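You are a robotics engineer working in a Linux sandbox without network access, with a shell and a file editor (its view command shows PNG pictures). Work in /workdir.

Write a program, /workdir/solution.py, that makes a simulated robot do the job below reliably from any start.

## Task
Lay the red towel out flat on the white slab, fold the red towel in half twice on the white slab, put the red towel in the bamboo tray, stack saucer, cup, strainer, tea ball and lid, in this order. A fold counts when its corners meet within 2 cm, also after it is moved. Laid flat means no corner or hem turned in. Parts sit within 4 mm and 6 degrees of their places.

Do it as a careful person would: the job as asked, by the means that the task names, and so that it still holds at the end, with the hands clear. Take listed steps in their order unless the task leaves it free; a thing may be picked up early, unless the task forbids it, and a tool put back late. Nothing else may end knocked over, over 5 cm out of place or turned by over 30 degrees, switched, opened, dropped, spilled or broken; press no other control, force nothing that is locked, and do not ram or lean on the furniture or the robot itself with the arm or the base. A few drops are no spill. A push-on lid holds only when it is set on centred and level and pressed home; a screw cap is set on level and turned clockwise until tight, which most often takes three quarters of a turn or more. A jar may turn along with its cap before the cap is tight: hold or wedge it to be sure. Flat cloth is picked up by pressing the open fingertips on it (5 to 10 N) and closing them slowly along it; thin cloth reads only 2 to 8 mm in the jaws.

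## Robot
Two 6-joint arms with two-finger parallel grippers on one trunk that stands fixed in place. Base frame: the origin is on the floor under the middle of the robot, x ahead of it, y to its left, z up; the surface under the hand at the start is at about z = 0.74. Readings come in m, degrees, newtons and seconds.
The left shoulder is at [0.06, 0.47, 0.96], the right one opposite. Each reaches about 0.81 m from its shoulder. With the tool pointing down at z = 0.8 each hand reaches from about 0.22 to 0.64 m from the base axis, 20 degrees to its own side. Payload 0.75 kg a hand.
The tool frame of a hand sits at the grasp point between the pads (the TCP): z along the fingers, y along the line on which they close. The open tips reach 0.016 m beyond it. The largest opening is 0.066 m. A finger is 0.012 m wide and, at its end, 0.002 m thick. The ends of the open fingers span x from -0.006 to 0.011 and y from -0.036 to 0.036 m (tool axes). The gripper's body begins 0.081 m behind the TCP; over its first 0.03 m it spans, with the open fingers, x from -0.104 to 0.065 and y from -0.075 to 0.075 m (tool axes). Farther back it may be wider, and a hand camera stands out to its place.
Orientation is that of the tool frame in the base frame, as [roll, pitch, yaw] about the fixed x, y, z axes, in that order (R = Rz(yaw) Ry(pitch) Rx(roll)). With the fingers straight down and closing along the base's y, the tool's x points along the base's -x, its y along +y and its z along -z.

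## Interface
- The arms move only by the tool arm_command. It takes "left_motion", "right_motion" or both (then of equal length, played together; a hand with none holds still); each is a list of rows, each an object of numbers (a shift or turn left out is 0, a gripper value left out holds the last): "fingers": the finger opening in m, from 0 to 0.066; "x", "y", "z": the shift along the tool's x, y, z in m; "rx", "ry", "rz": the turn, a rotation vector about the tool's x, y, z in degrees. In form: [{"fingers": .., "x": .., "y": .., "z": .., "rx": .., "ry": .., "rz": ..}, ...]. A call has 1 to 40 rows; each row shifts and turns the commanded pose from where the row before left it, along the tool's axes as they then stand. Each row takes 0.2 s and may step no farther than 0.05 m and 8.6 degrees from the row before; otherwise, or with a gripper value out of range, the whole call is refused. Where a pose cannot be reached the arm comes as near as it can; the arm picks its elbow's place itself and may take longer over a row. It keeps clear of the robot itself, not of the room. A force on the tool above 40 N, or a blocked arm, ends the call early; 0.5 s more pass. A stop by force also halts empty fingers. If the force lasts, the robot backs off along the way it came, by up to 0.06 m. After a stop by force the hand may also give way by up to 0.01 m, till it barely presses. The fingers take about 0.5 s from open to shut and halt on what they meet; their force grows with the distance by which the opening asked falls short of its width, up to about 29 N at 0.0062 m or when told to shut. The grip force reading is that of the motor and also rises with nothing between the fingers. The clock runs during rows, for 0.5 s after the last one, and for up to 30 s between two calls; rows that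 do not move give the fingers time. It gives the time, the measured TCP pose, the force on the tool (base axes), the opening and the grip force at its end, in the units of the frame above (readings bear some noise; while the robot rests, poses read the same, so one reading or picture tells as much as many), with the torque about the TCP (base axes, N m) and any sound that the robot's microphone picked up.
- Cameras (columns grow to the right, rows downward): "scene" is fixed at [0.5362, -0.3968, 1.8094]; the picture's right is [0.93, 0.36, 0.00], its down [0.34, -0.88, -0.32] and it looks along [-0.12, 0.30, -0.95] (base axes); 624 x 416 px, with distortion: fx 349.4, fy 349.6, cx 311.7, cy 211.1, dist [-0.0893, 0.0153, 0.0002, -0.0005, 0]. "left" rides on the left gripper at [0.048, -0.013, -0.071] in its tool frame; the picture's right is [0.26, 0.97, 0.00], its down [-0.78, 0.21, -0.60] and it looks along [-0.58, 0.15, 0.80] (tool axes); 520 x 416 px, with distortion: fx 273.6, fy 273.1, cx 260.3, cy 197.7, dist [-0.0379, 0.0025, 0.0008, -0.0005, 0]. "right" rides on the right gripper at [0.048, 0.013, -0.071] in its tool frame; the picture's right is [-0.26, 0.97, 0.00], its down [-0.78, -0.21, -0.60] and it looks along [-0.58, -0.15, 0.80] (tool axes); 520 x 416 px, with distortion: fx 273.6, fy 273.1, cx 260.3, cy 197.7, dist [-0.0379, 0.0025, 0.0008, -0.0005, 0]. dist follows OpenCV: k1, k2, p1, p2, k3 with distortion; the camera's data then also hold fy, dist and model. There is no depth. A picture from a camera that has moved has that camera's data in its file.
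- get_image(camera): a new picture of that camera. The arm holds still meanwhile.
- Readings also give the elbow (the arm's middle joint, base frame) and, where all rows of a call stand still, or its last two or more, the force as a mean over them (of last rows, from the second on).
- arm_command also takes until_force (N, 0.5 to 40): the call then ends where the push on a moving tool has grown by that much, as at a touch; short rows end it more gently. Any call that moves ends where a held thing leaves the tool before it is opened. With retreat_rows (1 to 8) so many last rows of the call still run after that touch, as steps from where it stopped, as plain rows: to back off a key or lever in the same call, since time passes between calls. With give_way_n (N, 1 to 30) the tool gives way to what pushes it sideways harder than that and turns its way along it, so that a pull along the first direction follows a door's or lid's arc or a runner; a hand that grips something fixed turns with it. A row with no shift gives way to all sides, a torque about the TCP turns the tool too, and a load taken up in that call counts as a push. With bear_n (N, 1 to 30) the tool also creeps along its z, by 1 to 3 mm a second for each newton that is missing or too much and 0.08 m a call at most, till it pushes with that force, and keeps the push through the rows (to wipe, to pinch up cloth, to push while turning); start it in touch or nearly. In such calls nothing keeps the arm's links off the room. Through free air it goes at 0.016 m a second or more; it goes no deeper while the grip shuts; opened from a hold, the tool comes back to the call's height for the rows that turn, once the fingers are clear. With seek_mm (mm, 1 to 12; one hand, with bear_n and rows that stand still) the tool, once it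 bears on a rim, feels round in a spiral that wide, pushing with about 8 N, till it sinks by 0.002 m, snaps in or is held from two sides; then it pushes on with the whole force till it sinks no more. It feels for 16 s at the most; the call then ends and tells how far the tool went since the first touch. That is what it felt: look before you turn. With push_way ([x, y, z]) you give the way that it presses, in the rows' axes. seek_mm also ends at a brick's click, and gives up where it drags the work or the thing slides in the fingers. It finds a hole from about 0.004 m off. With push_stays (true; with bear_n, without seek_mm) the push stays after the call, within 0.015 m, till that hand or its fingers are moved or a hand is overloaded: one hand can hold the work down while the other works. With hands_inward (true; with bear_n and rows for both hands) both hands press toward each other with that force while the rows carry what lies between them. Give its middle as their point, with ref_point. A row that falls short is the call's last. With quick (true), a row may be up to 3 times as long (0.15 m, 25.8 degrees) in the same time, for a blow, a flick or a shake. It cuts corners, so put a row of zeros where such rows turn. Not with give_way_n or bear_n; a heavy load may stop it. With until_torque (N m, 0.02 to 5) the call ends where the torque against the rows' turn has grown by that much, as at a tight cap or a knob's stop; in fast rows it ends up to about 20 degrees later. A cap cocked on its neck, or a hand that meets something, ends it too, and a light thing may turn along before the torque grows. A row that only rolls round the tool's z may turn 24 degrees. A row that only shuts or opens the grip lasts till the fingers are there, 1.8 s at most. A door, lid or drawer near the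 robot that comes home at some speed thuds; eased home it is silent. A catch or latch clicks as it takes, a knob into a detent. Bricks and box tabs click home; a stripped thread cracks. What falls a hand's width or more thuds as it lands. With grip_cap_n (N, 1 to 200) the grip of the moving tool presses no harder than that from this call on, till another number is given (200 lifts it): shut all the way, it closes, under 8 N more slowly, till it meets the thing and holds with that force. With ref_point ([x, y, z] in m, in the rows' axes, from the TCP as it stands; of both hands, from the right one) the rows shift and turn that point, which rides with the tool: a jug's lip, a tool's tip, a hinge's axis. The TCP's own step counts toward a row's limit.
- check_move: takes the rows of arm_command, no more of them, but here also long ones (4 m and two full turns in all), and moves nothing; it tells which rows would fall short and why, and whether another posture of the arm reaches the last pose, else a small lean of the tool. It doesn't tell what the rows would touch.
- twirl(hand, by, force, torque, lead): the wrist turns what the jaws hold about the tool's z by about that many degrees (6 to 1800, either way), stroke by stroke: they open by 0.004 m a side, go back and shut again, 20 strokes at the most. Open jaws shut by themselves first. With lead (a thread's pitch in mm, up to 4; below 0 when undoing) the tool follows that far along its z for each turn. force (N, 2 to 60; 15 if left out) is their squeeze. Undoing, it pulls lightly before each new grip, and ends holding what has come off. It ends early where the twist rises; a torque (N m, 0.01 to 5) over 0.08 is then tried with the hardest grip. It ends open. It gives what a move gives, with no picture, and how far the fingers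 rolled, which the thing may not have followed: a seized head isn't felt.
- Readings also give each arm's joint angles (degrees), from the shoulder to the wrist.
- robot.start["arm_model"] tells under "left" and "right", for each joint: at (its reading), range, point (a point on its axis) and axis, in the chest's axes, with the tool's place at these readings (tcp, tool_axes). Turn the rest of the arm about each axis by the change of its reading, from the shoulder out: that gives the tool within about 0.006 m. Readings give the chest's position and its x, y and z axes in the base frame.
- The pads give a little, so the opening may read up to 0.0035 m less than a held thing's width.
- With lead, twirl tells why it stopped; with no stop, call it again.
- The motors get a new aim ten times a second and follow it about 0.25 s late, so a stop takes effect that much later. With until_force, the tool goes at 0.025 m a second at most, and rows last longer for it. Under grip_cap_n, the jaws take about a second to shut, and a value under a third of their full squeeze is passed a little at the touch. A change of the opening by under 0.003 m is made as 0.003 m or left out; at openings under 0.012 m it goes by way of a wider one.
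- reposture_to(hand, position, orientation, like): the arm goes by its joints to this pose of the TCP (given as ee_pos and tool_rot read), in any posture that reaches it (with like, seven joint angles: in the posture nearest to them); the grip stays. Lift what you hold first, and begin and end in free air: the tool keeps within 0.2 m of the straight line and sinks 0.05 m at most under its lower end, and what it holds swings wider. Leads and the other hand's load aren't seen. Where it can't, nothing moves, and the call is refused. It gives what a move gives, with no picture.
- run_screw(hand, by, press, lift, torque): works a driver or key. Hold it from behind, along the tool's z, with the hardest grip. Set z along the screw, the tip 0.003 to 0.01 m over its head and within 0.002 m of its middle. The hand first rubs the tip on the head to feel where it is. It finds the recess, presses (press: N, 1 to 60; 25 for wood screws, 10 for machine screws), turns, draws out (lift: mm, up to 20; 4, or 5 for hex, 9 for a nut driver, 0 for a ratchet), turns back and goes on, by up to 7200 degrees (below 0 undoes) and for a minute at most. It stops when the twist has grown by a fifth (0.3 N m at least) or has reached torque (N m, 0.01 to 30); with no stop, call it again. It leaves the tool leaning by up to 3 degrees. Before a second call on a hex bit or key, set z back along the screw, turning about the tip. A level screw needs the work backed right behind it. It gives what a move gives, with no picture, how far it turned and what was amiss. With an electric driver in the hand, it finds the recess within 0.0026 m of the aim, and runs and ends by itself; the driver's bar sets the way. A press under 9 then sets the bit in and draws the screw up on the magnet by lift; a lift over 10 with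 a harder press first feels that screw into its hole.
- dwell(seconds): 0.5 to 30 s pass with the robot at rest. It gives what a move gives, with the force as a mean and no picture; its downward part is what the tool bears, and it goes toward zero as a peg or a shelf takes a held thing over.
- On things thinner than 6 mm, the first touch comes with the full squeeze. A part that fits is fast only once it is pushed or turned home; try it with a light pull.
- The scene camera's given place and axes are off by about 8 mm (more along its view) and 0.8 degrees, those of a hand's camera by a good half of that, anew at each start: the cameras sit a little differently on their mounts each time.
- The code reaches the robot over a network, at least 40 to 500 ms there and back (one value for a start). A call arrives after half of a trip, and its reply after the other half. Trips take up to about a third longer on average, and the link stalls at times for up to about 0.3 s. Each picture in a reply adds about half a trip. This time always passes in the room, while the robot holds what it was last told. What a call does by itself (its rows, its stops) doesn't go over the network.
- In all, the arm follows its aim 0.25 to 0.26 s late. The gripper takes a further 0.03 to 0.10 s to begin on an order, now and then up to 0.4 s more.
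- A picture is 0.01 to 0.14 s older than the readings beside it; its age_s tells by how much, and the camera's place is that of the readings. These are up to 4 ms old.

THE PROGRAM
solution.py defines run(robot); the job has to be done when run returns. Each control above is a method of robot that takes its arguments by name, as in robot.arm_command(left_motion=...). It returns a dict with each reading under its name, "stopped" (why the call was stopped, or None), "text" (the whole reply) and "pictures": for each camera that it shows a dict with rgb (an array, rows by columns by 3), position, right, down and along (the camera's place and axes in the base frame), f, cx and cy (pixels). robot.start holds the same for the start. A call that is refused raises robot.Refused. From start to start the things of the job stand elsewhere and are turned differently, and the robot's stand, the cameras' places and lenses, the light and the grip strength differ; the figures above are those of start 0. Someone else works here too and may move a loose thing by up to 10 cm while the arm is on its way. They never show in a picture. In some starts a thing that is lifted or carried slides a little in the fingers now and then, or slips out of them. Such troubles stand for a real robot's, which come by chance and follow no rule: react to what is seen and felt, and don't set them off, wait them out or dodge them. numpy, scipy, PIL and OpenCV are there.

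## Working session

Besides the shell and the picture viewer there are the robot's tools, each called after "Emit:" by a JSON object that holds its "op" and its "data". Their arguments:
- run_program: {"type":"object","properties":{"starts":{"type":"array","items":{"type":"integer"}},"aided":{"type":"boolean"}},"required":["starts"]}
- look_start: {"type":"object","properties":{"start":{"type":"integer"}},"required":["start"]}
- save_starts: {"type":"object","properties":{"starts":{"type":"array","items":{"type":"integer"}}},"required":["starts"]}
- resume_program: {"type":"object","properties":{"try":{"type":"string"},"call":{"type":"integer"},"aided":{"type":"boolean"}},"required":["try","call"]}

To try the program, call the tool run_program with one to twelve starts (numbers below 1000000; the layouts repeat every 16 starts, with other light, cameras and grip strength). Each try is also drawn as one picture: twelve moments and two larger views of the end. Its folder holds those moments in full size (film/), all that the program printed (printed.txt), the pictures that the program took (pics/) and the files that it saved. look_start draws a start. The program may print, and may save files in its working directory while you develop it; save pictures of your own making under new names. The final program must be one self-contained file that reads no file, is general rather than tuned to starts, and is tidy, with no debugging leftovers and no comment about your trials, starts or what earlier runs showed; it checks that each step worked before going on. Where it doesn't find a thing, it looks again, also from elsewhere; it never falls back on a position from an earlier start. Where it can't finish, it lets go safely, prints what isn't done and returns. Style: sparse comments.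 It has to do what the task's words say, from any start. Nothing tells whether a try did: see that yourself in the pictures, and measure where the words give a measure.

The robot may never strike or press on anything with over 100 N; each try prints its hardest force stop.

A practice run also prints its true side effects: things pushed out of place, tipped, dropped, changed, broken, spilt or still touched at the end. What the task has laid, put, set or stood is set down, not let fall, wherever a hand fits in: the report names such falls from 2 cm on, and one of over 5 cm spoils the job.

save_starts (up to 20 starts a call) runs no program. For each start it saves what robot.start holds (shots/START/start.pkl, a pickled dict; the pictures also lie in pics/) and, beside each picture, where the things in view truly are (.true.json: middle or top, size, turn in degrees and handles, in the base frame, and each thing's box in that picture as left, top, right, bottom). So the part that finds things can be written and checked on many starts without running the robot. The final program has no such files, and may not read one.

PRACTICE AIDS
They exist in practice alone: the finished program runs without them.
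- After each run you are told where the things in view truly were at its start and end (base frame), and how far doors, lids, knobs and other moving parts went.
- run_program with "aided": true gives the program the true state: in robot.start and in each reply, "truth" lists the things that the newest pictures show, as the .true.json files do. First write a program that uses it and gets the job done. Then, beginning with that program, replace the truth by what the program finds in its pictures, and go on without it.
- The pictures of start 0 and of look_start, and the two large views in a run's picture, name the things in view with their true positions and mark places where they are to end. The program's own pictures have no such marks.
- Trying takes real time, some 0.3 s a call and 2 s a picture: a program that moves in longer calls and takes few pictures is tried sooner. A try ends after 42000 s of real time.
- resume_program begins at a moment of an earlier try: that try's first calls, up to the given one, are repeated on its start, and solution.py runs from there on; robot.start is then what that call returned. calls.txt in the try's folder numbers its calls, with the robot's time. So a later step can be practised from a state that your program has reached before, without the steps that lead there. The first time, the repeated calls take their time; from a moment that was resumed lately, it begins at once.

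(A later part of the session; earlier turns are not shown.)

View /workdir/v/m.png

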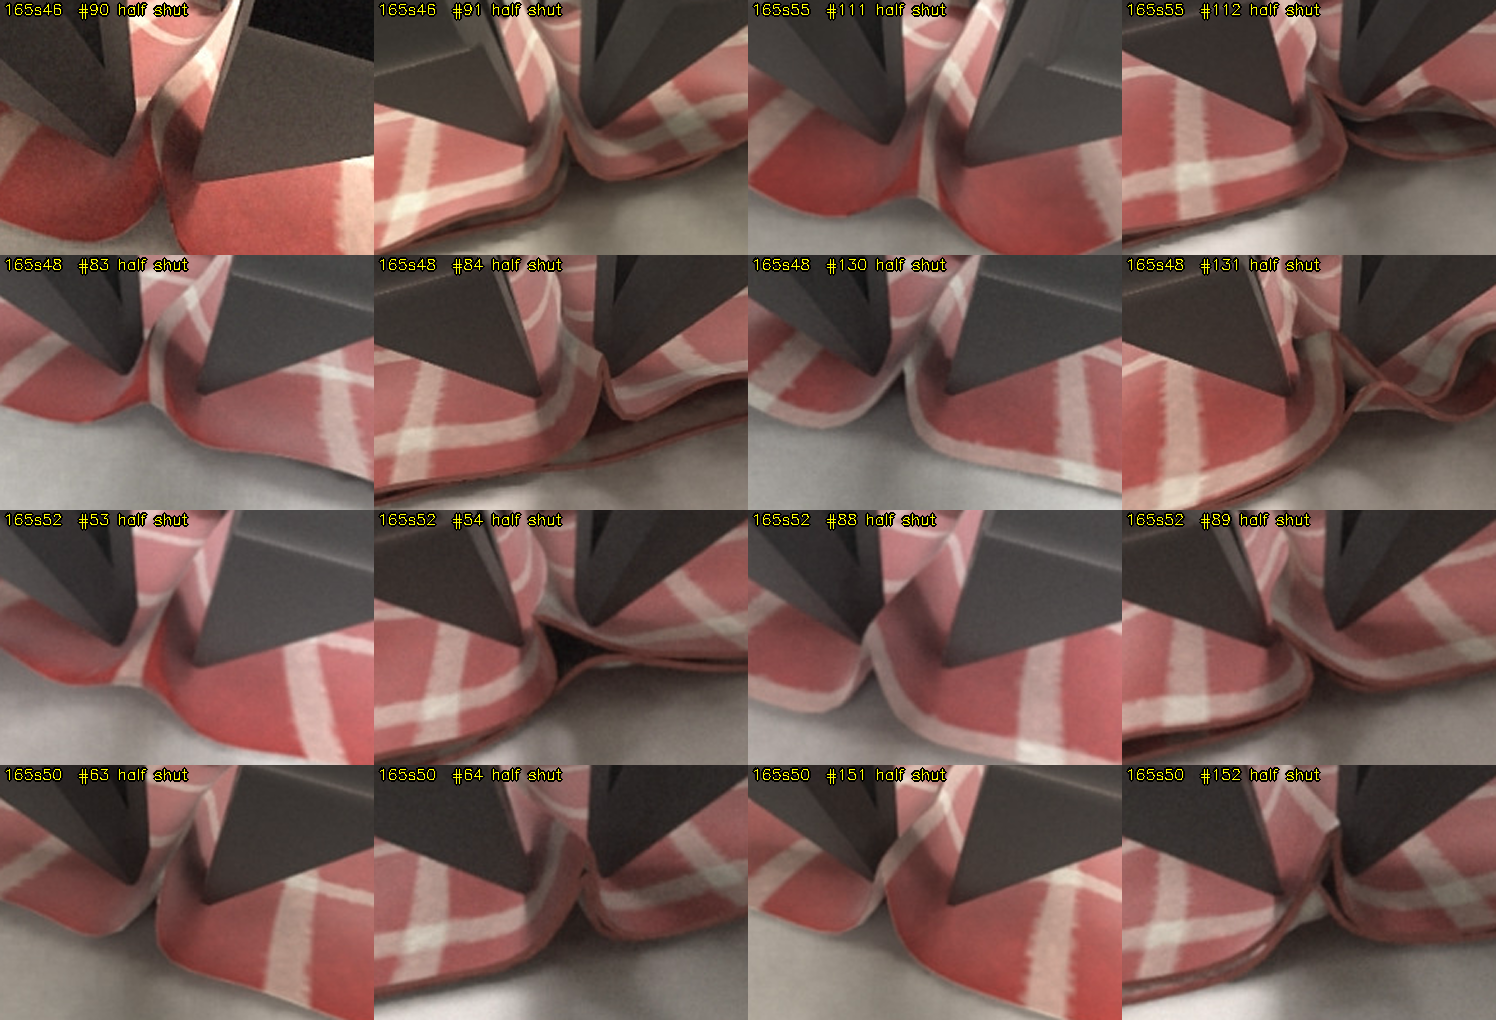

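```bash
cd /workdir && wc -l src/{base,cam,calib,cloth,dev,towel,ridge,flat,tray,fold,parts,tea,main,e62}.py && cat src/main.py src/e62.py && cat mk.sh
```

```text
   302 src/base.py
   118 src/cam.py
   119 src/calib.py
   163 src/cloth.py
   172 src/dev.py
   152 src/towel.py
   121 src/ridge.py
   392 src/flat.py
    74 src/tray.py
    83 src/fold.py
   181 src/parts.py
   309 src/tea.py
    57 src/main.py
    11 src/e62.py
  2254 total


# ---------------------------------------------------------------- the job

def put_towel_away(rig):
    """Lays the towel flat, folds and stows it, and starts over whenever a step has not come out well."""
    was_flat = False
    for attempt in range(16):
        if rig.last['clock'] > LIMIT: break #D
        folded_before, was_flat, rig.leeway = was_flat, False, 0.0003 * attempt
        try:
            slide_tray(rig, aside(rig), 0.025)
            corners = flatten(rig, folded_before)
            t = truth(rig, reply=rig.seen); print('FLAT', t and t['lies_open'], t and t['top_z'], rig.last['clock']) #D
            was_flat = True
            return stow(rig, second_fold(rig, *first_fold(rig, corners)))
        except (Slip, Trouble):
            failed(rig) #D
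            put_down(rig)
    raise Trouble('it did not come out neatly folded')


def return_tray(rig):
    if rig.tray_home:
        slide_tray(rig, rig.tray_home, 0.012)
        layers(rig, 'RESULT', *rig.tray_home, False) #D
    park(rig, [rig.right])


def let_go_safely(rig):
    try:
        if rig.left.load:
            set_down(rig, rig.left, rig.left.load[0].home)
        put_down(rig)
    except (Slip, Trouble):
        rig.left.load = None
        rig.fingers(rig.hands, OPEN)


def run(robot):
    rig = Rig(robot)
    rig = RIG #D
    steps = [(survey, 4, 'finding the slab, and with it the whole job'), (put_towel_away, 1, 'folding the towel into the tray'),
             (return_tray, 3, 'putting the tray back'), (stack, 3, 'stacking the tea things'), (park, 1, 'clearing the hands')]
    for step, tries, what in steps:
        for _ in range(tries):
            try:
                step(rig)
                break
            except (Slip, Trouble) as trouble:
                failed(rig) #D
                reason = str(trouble) or 'something slipped'
                let_go_safely(rig)
        else:
            print(f'Not done: {what} ({reason}).')
            if step is survey:
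                return

LIMIT = 800
_run = run
def run(robot):
    global RIG
    dog = threading.Timer(float(open('/workdir/dog.txt').read()), lambda: (save(start=robot.start, start0=rig.start0, state=keep(rig)), os._exit(3))); dog.daemon = True; dog.start()
    rig = RIG = Rig(robot); rig.start0 = robot.start
    try:
        _run(robot); rig.look(None, 'end')
        if robot.start.get('truth'): tea_report(rig)
    finally: save(start=robot.start, start0=rig.start0, state=keep(rig))
#!/bin/bash
cd /workdir; f=""; for n in "$@"; do f="$f src/$n.py"; done; cat $f > solution.py; python3 -m py_compile solution.py && date
```

```bash
cd /workdir && cat src/fold.py
```

```text
# ---------------------------------------------------------------- folding

ASLANT = -50.0      # heading of the strip for the second fold
TOWARD = -95.0      # heading in which the packet is drawn into the tray


def folded(rig, size, yaw, spare=0.0, floor=0.0):
    """The towel as it lies, if it has this size all along its sides."""
    sheet = Sheet(stand_back(rig, floor + 0.005), size, yaw)
    good = np.abs(sheet.excess - 0.005).max() < 0.0075 + spare + rig.leeway
    print('CHECK', good, (sheet.excess * 1000).round().astype(int).tolist()); t = layers(rig, 'FOLD', sheet.middle, sheet.yaw, False) #D
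    if size[0] < 0.2: fold_views(rig, sheet, floor) #D
    if not good:
        raise Slip
    return sheet


def first_fold(rig, corners):
    """Pinches the towel up at the middles of its short edges and lays it down toward the robot. Gives the strip and the pleat's thickness."""
    ridge = across(rig, corners[:2].mean(0), corners[2:].mean(0))
    layers(rig, 'flat', ridge.middle, ridge.yaw) #D
    ridge.take()
    pleat = min(rig.left.gap, rig.right.gap, 0.0024)
    ridge.hang(0.125, 30)
    ridge.lay([0.355, ridge.middle[1]], 180.0, 0.12, (45, 30, 25, ROLL))
    ridge.release()
    return folded(rig, STRIP, 0.0), pleat


def second_fold(rig, strip, pleat):
    """Turns the strip till both hands can pinch it up across its middle, and lays it down with the fold left standing."""
    centre = at([near_hem(rig) + 0.165, -0.097], rig.table)
    for _ in range(3):
        if abs(strip.yaw - ASLANT) > 4 or dist(strip.middle, centre) > 0.02:
            strip = turn_strip(rig, strip, centre, ASLANT)
    layers(rig, 'spun', strip.middle, strip.yaw - 90, False) #D
    ridge = Ridge(rig, strip.middle, strip.yaw - 90, {h: (0.024 - SHORT / 4) * h.side for h in rig.hands}, 34)
    ridge.pinch(0.045, 0.005, drift=True)
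    if rig.right.gap < 1.3 * pleat or max(rig.left.gap, rig.right.gap) > 0.006 or not holds(rig.left):
        ridge.spread(0.045, 0.005)
        raise Slip
    ridge.tighten(0.003)
    ridge.tools = {h: tool(90 * h.side, 36) for h in rig.hands}
    ridge.lead([(0, 0.035, 0)])
    ridge.show('raised', [rig.right]) #D
    ridge.hang(0.178, 28)
    ridge.lay([0.33, min(-0.01, rig.border - 0.19)], -175.0, 0.188, (50, 31, 18, 0))
    ridge.show('laid', []) #D
    ridge.steer(at([0.405, -0.125], rig.table), -114.0, [0.007] * 4, 0)
    ridge.show('steered', []) #D
    ridge.move([(gap / 2, 0.007, 0, gap) for gap in (0.012, 0.03, 0.05)] + [(0.025, 0.08, 0, 0.05)], step=0.012, free=False)
    ridge.show('freed', [rig.right]) #D
    folded(rig, PACKET, ridge.yaw, 0.006)
    return ridge


def stow(rig, ridge):
    """Takes the packet by its raised fold and draws it into the tray over the near rim."""
    centre, yaw = find_tray(rig)
    ridge = Ridge(rig, ridge.middle - 0.006 * direction(ridge.yaw), ridge.yaw, {rig.right: 0.0})
    path = [astride(0.8 * gap, 0.004, gap) for gap in np.linspace(0.04, 0.012, 5)]
    for _ in range(3):
        ridge.move([astride(0.04, height, 0.04) for height in (0.07, 0.015)])
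        rig.settle([rig.right], 0.002)
        ridge.move([astride(0.04, 0.004, 0.04)], step=0.005, free=False)
        ridge.show('before') #D
        ridge.move(path, step=0.006, free=False)
        ridge.move([astride(0.002, 0.006, 0)] * 2, free=False)
        ridge.show('shut'); print('   grip', rig.right.grip) #D
        if holds(rig.right):
            break
        ridge.middle = ridge.middle - 0.006 * direction(ridge.yaw)
    squeeze(rig, [rig.right])
    ridge.steer(centre - 0.2 * direction(yaw), yaw, (0.02, 0.035, 0.05, 0.05), ROLL)
    ridge.show('entry') #D
    ridge.middle = centre
    ridge.lead([(-0.04, 0.05, ROLL), (0.02, 0.04, ROLL), (0.08, 0.014, ROLL)])
    ridge.show('down') #D
    ridge.middle = centre + 0.08 * direction(yaw) + 0.008 * UP
    ridge.release()
    folded(rig, PACKET, yaw, 0.001, 0.006)
```

```bash
cd /workdir && cat src/base.py src/ridge.py
```

```text
from functools import cached_property

import numpy as np
import cv2
from scipy import ndimage, optimize
from scipy.spatial.transform import Rotation as Rot

TIP = np.array([0.003, 0.0, 0.016])     # middle of the fingertips, tool axes
UPPER, FORE, WRIST = np.array([0.0595, 0.0, 0.3]), 0.3, 0.2
LOW = np.radians([-170, -100, 24, -170, 16, -172])
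HIGH = np.radians([170, 68, 174, 170, 123, 172])
BAND = np.radians([0.12, 0.7, 0.4, 0.25, 0.22, 0.15])      # how far friction holds a joint behind its order
STIFF = np.array([45.0, 160, 140, 12, 35, 12])              # N m a radian
BODY_BALLS = [(x, y, -0.089, 0.017) for x in (-0.014, 0.014) for y in (-0.06, -0.03, 0, 0.03, 0.06)] + \
             [(-0.085, 0, -0.115, 0.031), (-0.045, 0, -0.125, 0.02), (0, 0, -0.125, 0.032), (0, 0, -0.16, 0.032)]
FINGER_BALLS = [(0.003, 0.001, 0.011, 0.006), (0.002, 0.005, -0.004, 0.011), (0.001, 0.008, -0.027, 0.018), (0, 0.008, -0.055, 0.027)]
SHUT_FINGERS = np.array([(x, s * y, z) for s in (-1, 1) for xs, y, z in (((-2, 9), 4, 16), ((-12, 14), 17, -14), ((-28, 26), 42, -45)) for x in xs]) / 1000
OPEN = 0.066
SLAB = (0.4, 0.5)
UP = np.array([0.0, 0.0, 1.0])


class Trouble(Exception):
    pass


class Slip(Exception):
    pass


# ---------------------------------------------------------------- geometry

def unit(v):
    v = np.asarray(v, float)
    return v / max(np.linalg.norm(v), 1e-9)


def dist(a, b):
    return float(np.linalg.norm(np.asarray(a)[:2] - np.asarray(b)[:2]))


def heading(v):
    return np.degrees(np.arctan2(v[1], v[0]))


def direction(deg):
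    return np.array([np.cos(np.radians(deg)), np.sin(np.radians(deg)), 0.0])


def wrap(angle, period=360.0):
    return (angle + period / 2) % period - period / 2


def at(p, z):
    return np.array([p[0], p[1], z], float)


def about_y(a):
    c, s = np.cos(a), np.sin(a)
    return np.array([[c, 0, s], [0, 1, 0], [-s, 0, c]])


def about_z(a):
    c, s = np.cos(a), np.sin(a)
    return np.array([[c, -s, 0], [s, c, 0], [0, 0, 1]])


def turned(vector):
    return cv2.Rodrigues(np.array(vector, float))[0]


def turn_between(Ra, Rb):
    return Rot.from_matrix(Ra.T @ Rb).as_rotvec()


def tool(yaw, tilt=0.0, spin=0.0):
    """Fingers down, leaning by tilt toward the heading yaw and closing across it, then spun about their own axis."""
    return about_z(np.radians(yaw)) @ about_y(np.radians(180 - tilt)) @ about_z(np.radians(spin))


# ---------------------------------------------------------------- arms

class Hand:
    """Poses are those of the fingertips' middle; joint vectors are in radians, without the offsets the motors don't see."""

    def __init__(self, name, start):
        self.name, self.side = name, 1.0 if name == 'left' else -1.0
        self.shoulder = np.array(start['chest position'], float) + start['arm_model'][name]['point'][1]
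        self.offset, self.shift = np.zeros(6), np.zeros(3)
        self.mount = self.load = None
        self.read(start)
        self.order = self.aim = self.slack = self.q

    def links(self, q):
        upper = about_z(q[0]) @ about_y(q[1])
        fore = upper @ about_y(q[2])
        R = fore @ about_z(q[3]) @ about_y(q[4]) @ about_z(q[5])
        elbow = self.shoulder + self.shift + upper @ UPPER
        wrist = elbow + FORE * fore[:, 2]
        return elbow, wrist, wrist + WRIST * R[:, 2], R

    def forward(self, q):
        _, _, tcp, R = self.links(q)
        return tcp + R @ TIP, R

    def inverse(self, tip, R, near):
        w = tip - R @ TIP - WRIST * R[:, 2] - self.shoulder - self.shift
        upper, crook = np.linalg.norm(UPPER), np.arctan2(UPPER[0], UPPER[2])
        bend = np.arccos(np.clip((w @ w - upper ** 2 - FORE ** 2) / (2 * upper * FORE), -1, 1))
        rise = np.arctan2(np.hypot(w[0], w[1]), w[2]) - np.arctan2(FORE * np.sin(bend), upper + FORE * np.cos(bend))
        arm = [np.arctan2(w[1], w[0]), rise - crook, bend + crook]
        M = (about_z(arm[0]) @ about_y(arm[1] + arm[2])).T @ R
        a, b, c = np.arctan2(M[1, 2], M[0, 2]), np.arccos(np.clip(M[2, 2], -1, 1)), np.arctan2(M[2, 1], -M[2, 0])
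        return near + wrap(np.array(arm + [a, b, c]) - near, 2 * np.pi)

    def read(self, reply):
        n, s = self.name, -self.side
        j = reply[n + '_joint angles']
        R = Rot.from_euler('xyz', reply[n + '_tool_rot'], degrees=True).as_matrix()
        rough = np.radians([s * j[0], j[1], j[3], s * j[4], j[5], s * j[6]])
        fine = self.inverse(reply[n + '_ee_pos'] + self.shift + R @ TIP, R, rough)
        self.q = fine if np.abs(fine - rough).max() < 0.01 else rough
        self.gap, self.grip, self.force = reply[n + '_finger_gap'], reply[n + '_grip_force'], np.array(reply[n + '_ft_force'], float)

    def order_for(self, aim, gain=1.0):
        """The order that brings the joints to aim: friction holds each a dead band behind its order, at slack."""
        change = aim - self.slack
        moves = np.abs(change) > 0.15 * BAND
        self.slack = np.where(moves, self.slack + change, self.slack)
        self.order = np.where(moves, self.slack + np.sign(change) * BAND - (1 - gain) * change, self.order)
        self.aim = aim
        return self.order

    def row(self, a, b):
        (_, _, p, R), (_, _, p2, R2) = self.links(a), self.links(b)
        return [*map(float, R.T @ (p2 - p)), *map(float, np.degrees(turn_between(R, R2)))]

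    def pushing(self, q, force):
        """The aim at which the soft joints push with this force where the fingertips are held up at q."""
        tip = self.forward(q)[0]
        return q + np.array([(self.forward(q + 1e-4 * e)[0] - tip) @ force for e in np.eye(6)]) / 1e-4 / STIFF

    @property
    def pose(self):
        return self.forward(self.q + self.offset)

    @property
    def tip(self):
        return self.pose[0]

    @property
    def goal(self):
        return self.forward(self.aim + self.offset)

    def bearing(self, p):
        return heading(np.asarray(p)[:2] - self.shoulder[:2])

    def reaches(self, tip, R, spare=0.0):
        q = self.inverse(np.asarray(tip, float), R, np.array([0, 0, 1, 0, 1.0, 0]))
        return bool(np.all(q > LOW + np.radians(spare)) and np.all(q < HIGH - np.radians(spare)))

    def tilt_for(self, tip, yaw, wish=0.0):
        """The tilt nearest to wish with which tip is reached with ease, or None."""
        tilts = sorted(np.arange(-45.0, 80.0), key=lambda t: abs(t - wish))
        return next((t for t in tilts if self.reaches(tip, tool(yaw, t), 4)), None)

    def lean(self, tip, yaw=None, wish=0.0):
        yaw = self.bearing(tip) if yaw is None else yaw
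        tilt = self.tilt_for(tip, yaw, wish)
        if tilt is None:
            raise Trouble(f'the {self.name} hand does not reach {np.round(tip, 2)}')
        return tool(yaw, tilt)

    def ease(self, tip, R, spare=4.0):
        """R, leant toward or away from the shoulder by as little as the reach needs."""
        axis = np.cross(direction(self.bearing(tip)), UP)
        for tilt in sorted(np.radians(np.arange(-60.0, 80.0, 2)), key=abs):
            if self.reaches(tip, turned(tilt * axis) @ R, spare):
                return turned(tilt * axis) @ R
        raise Trouble(f'the {self.name} hand does not reach {np.round(tip, 2)}')

    def balls(self, tip, R, gap=OPEN):
        """Centres and radii of balls that fill the hand and the forearm."""
        fingers = [(x, s * (gap / 2 + y), z, r) for s in (-1, 1) for x, y, z, r in FINGER_BALLS]
        own = np.array(BODY_BALLS + fingers + [(0.05, -0.013 * self.side, -0.073, 0.017)])
        elbow, wrist, tcp, _ = self.links(self.inverse(np.asarray(tip, float), R, np.array([0, 0, 1, 0, 1.0, 0])))
        return np.r_[tcp + own[:, :3] @ R.T, np.linspace(wrist, elbow, 7)], np.r_[own[:, 3], [0.035] * 7]


def space(a, b):
    """Least distance between two sets of balls."""
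    return float((np.linalg.norm(a[0][:, None] - b[0], axis=2) - a[1][:, None] - b[1]).min())


class Rig:
    def __init__(self, robot):
        self.robot = robot
        self.left, self.right = Hand('left', robot.start), Hand('right', robot.start)
        self.hands = (self.left, self.right)
        self.last = robot.start
        self.table = 0.74
        self.scene = self.slab = self.slab_yaw = self.border = self.tray_home = None
        self.white, self.leeway = {}, 0.0

    def command(self, **arguments):
        """True if all rows were played."""
        try:
            self.last = self.robot.arm_command(**arguments)
        except self.robot.Refused:
            print('!! refused', sys.exc_info()[1]) #D
            return False
        for h in self.hands:
            h.read(self.last)
        return not (self.last['stopped'] or 'short by' in self.last['text'])

    def spacing(self, steps):
        states = {h: steps.get(h, (h.q, None)) for h in self.hands}
        return space(*(h.balls(*h.forward(q + h.offset), opening or h.gap) for h, (q, opening) in states.items()))

    def send(self, tracks, free=True, gain=1.0, **options):
        """tracks: hand -> [(joints, opening)], one a row. True if all rows were played."""
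        rows, longest = {h: [] for h in tracks}, np.array([0.045, 7.8]) * (3.28 if options.get('quick') else 1)
        if min(self.spacing(dict(zip(tracks, steps))) for steps in zip(*tracks.values())) < min(self.spacing({}) - 0.004, 0):
            raise Trouble('the hands would meet')
        for steps in zip(*tracks.values()):
            before = {h: h.order for h in tracks}
            moves = {h: h.order_for(aim, gain) - before[h] for h, (aim, _) in zip(tracks, steps)}
            for n in range(1, 200):
                parts = [[h.row(before[h] + moves[h] * k / n, before[h] + moves[h] * (k + 1) / n) for k in range(n)] for h in tracks]
                if np.all(np.linalg.norm(np.reshape(parts, (-1, 2, 3)), axis=2) < longest):
                    break
            for h, own, (_, opening) in zip(tracks, parts, steps):
                grip = {} if opening is None else {'fingers': float(np.clip(opening, 0, OPEN))}
                rows[h] += [dict(zip(('x', 'y', 'z', 'rx', 'ry', 'rz'), row), **grip) for row in own]
        played = all(self.command(**{h.name + '_motion': r[k:k + 40] for h, r in rows.items()}, **options) for k in range(0, len(rows[h]), 40))
        for h in tracks:
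            if not played:
                h.order = h.aim = h.slack = h.q
            elif free:
                h.order, h.slack = h.order + h.q - h.slack, h.q
        return played

    def go(self, goals, step=0.03, turn=6.0, rest=0, press=0.0, slant=0.0, **options):
        """goals: hand -> (tip, rotation, opening) or a list of such; None keeps a value. The hands move together."""
        goals = {h: g if isinstance(g, list) else [g] for h, g in goals.items()}
        tracks = {h: [] for h in goals}
        now = {h: h.goal for h in goals}
        for k in range(len(next(iter(goals.values())))):
            legs, n = {}, 1
            for h, g in goals.items():
                tip, R, opening = (tuple(g[k]) + (None, None))[:3]
                tip, R = now[h][0] if tip is None else np.asarray(tip, float), now[h][1] if R is None else R
                legs[h] = (*now[h], tip, turn_between(now[h][1], R), opening)
                n = max(n, np.linalg.norm(tip - now[h][0]) / step, np.degrees(np.linalg.norm(legs[h][3])) / turn)
                now[h] = (tip, R)
            n = int(np.ceil(n - 1e-6))
            for h, (a, Ra, b, w, opening) in legs.items():
                for i in range(1, n + 1):
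                    near, tip = (tracks[h][-1][0] if tracks[h] else h.aim) + h.offset, a + (b - a) * i / n
                    q = h.inverse(tip, h.ease(tip, Ra @ turned(w * i / n), 0), near)
                    tracks[h].append((q - h.offset, opening))
        if press:
            tracks, options['free'] = {h: [(h.pushing(q, press * (slant - UP)), opening) for q, opening in t] for h, t in tracks.items()}, False
        return self.send({h: t + [t[-1]] * rest for h, t in tracks.items()}, **options)

    def settle(self, hands, within=0.0015, tries=3, height=None):
        """Repeats the last aim till the fingertips are there, within that much aside and that height."""
        for _ in range(tries):
            off = [h for h in hands if dist(h.tip, h.goal[0]) > within or abs(h.tip[2] - h.goal[0][2]) > (height or within)]
            if off:
                self.send({h: [(h.aim, None)] * 2 for h in off}, gain=0.5)

    def fingers(self, hands, opening, **options):
        """Moves only the fingers, and waits till they stand."""
        for _ in range(6):
            before = [h.gap for h in hands]
            self.command(**{h.name + '_motion': [{'fingers': float(opening)}] for h in hands}, **options)
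            if all(abs(h.gap - gap) < 0.0004 or abs(h.gap - opening) < 0.001 for h, gap in zip(hands, before)):
                break

    def picture(self, camera):
        return self.robot.get_image(camera=camera)['pictures'][camera]

    def look(self, hand=None):
        return self.place(View(self.picture(hand.name if hand else 'scene'), hand))

    def place(self, view):
        hand = view.hand
        if self.scene is None:
            return view
        view.white = self.white[hand]
        view.clear = np.ones(view.rgb.shape[:2], np.uint8)
        if hand:
            _, _, tcp, R = hand.links(hand.q + hand.offset)
            view.p, view.R = tcp + R @ hand.mount[0], R @ hand.mount[1]
            if hand.gap > 0.02:
                view.clear[hand.fingers] = 0
            else:
                cv2.fillConvexPoly(view.clear, cv2.convexHull(view.pixels(tcp + SHUT_FINGERS @ R.T).astype(np.int32)), 0)
        else:
            view.p, view.R = self.scene
        return view


# ---------------------------------------------------------------- lifting the towel by a line

ROLL = 36.0
PRESS = 4.5


class Ridge:
    """A line of the towel across the heading yaw, which each hand pinches up at its place to the left of the middle."""

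    def __init__(self, rig, middle, yaw, places, lean=0.0):
        self.rig, self.middle, self.yaw, self.places = rig, at(middle, rig.table), yaw, places
        self.tools = {}
        for h, left in places.items():
            inward = -np.copysign(90, left - 0.001)
            tilt = h.tilt_for(self.middle + left * direction(yaw + 90), yaw + inward, lean)
            self.tools[h] = tool(inward, 20 if tilt is None else tilt)

    def poses(self, ahead, height, roll=0.0):
        """The jaws stand across the line, and the fingers point back by roll."""
        poses = {}
        for h, left in self.places.items():
            p = self.middle + ahead * direction(self.yaw) + left * direction(self.yaw + 90) + height * UP
            poses[h] = p, h.ease(p, about_z(np.radians(self.yaw)) @ about_y(np.radians(roll)) @ self.tools[h], 2)
        return poses

    def move(self, path, **options):
        """Along a path of (way ahead, height, roll, gap). Cloth that shifts in the jaws may stop a call."""
        for _ in range(4):
            if self.rig.go({h: [(*self.poses(*point[:3])[h], point[3]) for point in path] for h in self.places}, **options):
                break
            path = path[min(np.argmin([abs(point[3] - h.gap) for point in path]) for h in self.places):]

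    def lead(self, path, step=0.014, **options):
        draw(self.rig, [self.poses(*point) for point in path], step=step, **options)

    def pinch(self, gap, floor, drift=False):
        """Gathers the cloth that lies in this gap."""
        hands = list(self.places)
        self.move([(0, height, 0, gap) for height in (0.07, 0.025)])
        self.move([(0, floor + 0.01, 0, gap)], step=0.006)
        self.rig.settle(hands, 0.0015, height=0.005)
        self.move([(0, floor, 0, gap)], step=0.005, free=False)
        for h in hands: print('   down', h.name, ((h.tip - h.goal[0]) @ about_z(np.radians(self.yaw)) * 1000).round(1), 'tilt %.0f' % np.degrees(np.arccos(-h.pose[1][2, 2]))) #D
        if drift:
            gap = self.drift(gap, floor)
        self.move([(0, floor, 0, w) for w in (gap, *np.arange(gap, 0.016, -0.0053), 0.014)], press=PRESS)
        for h in hands * drift: self.rig.look(h, 'half shut') #D
        self.move([(0, floor, 0, 0)] * 2, press=2)
        print('   shut', [(h.gap, h.grip) for h in hands]) #D
        squeeze(self.rig, hands)
        self.show('pinched', []); print('   grip', [h.grip for h in hands]) #D

    def drift(self, gap, floor):
        """Begins to close the jaws while the cloth slides sideways: the table then can't hold a lower layer back. Gives the gap left."""
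        goals, start, aside = {h: [] for h in self.places}, self.middle, direction(self.yaw - 90)
        for way, closed in ((0, 0), (0.004, 0), (0.01, 0.003), (0.016, 0.006), (0.022, 0.01), (0.027, 0.015), (0.03, 0.02)):
            self.middle = start + way * aside
            for h, pose in self.poses(0, floor).items():
                goals[h].append((*pose, gap - closed))
        self.rig.go(goals, press=PRESS, slant=0.2 * aside)
        return max(h.gap for h in self.places)

    def spread(self, gap, floor):
        """Undoes a pinch."""
        self.move([(0, floor, 0, w) for w in np.linspace(0.014, gap, 7)], press=PRESS)
        self.move([(0, height, 0, gap) for height in (0.025, 0.07)], step=0.012)

    def take(self, floor=0.001):
        """Pinches up a single layer and draws it taut."""
        for _ in range(3):
            self.pinch(0.047, floor)
            if all(0.0007 < h.gap < 0.0052 for h in self.places):
                return self.tighten(0.006)
            self.spread(0.047, floor)
        raise Slip

    def tighten(self, by):
        self.places = {h: left - by * h.side for h, left in self.places.items()}

    def hang(self, length, roll=0.0):
        """Lifts the ridge backward, which drags the front half clear of the table without curling it."""
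        self.lead([(-back * length, up * length, back * roll) for back, up in ((0.06, 0.2), (0.27, 0.5), (0.54, 0.75), (0.77, 0.9), (0.85, 1.15))])

    def lay(self, end, yaw, length, rolls):
        """Lays the hanging cloth down, so fast at first that it streams behind and lands with its hems trailing."""
        self.middle, self.yaw = at(end, self.rig.table), yaw
        back, height = -0.125 - 0.9 * length, 0.012 + 1.12 * length
        swing = [(back + 0.12, height - 0.058, rolls[1]), (back + 0.215, 0.84 * length - 0.063, rolls[2])]
        self.lead([(back, height + rise, rolls[0]) for rise in (0.01, 0)], 0.02, rest=3)
        self.show('hang', []); t = self.rig.last['clock'] #D
        self.lead(swing, 0.15, turn=25, quick=True)
        print('   flung %.1f' % (self.rig.last['clock'] - t)); self.show('touch', []) #D
        self.lead(np.linspace(swing[1], [0, 0.006, rolls[3]], 4)[1:], 0.016)

    def steer(self, end, yaw, heights, roll):
        """Draws the ridge along the table to end, turning it to this heading on the way."""
        path = []
        for self.middle, self.yaw, height in zip(*(np.linspace(a, b, len(heights) + 1)[1:] for a, b in ((self.middle, end), (self.yaw, yaw))), heights):
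            path.append(self.poses(0, height, roll))
        draw(self.rig, path, step=0.012, turn=4, free=False)

    def release(self):
        self.move([astride(out, 0.006 + rise, gap) for gap, out, rise in
                   ((0.012, 0, 0), (0.03, 0, 0), (0.03, 0.018, 0.002), (0.03, 0.036, 0.01), (0.03, 0.042, 0.06))], step=0.01, free=False)

    def show(self, tag, hands=True): #D
        layers(self.rig, tag, self.middle, self.yaw) #D
        for h in (self.places if hands is True else hands): self.rig.look(h, tag) #D


def across(rig, left, right):
    """The ridge between these points of the short edges."""
    middle, yaw, width = edge_between(left, right)
    return Ridge(rig, middle, yaw + 180, {h: (0.027 - width / 2) * h.side for h in rig.hands})


def astride(ahead, height, gap):
    """The rolled jaws with their lower fingertip there."""
    return ahead - np.cos(np.radians(ROLL)) * gap / 2, height + np.sin(np.radians(ROLL)) * gap / 2, ROLL, gap
```

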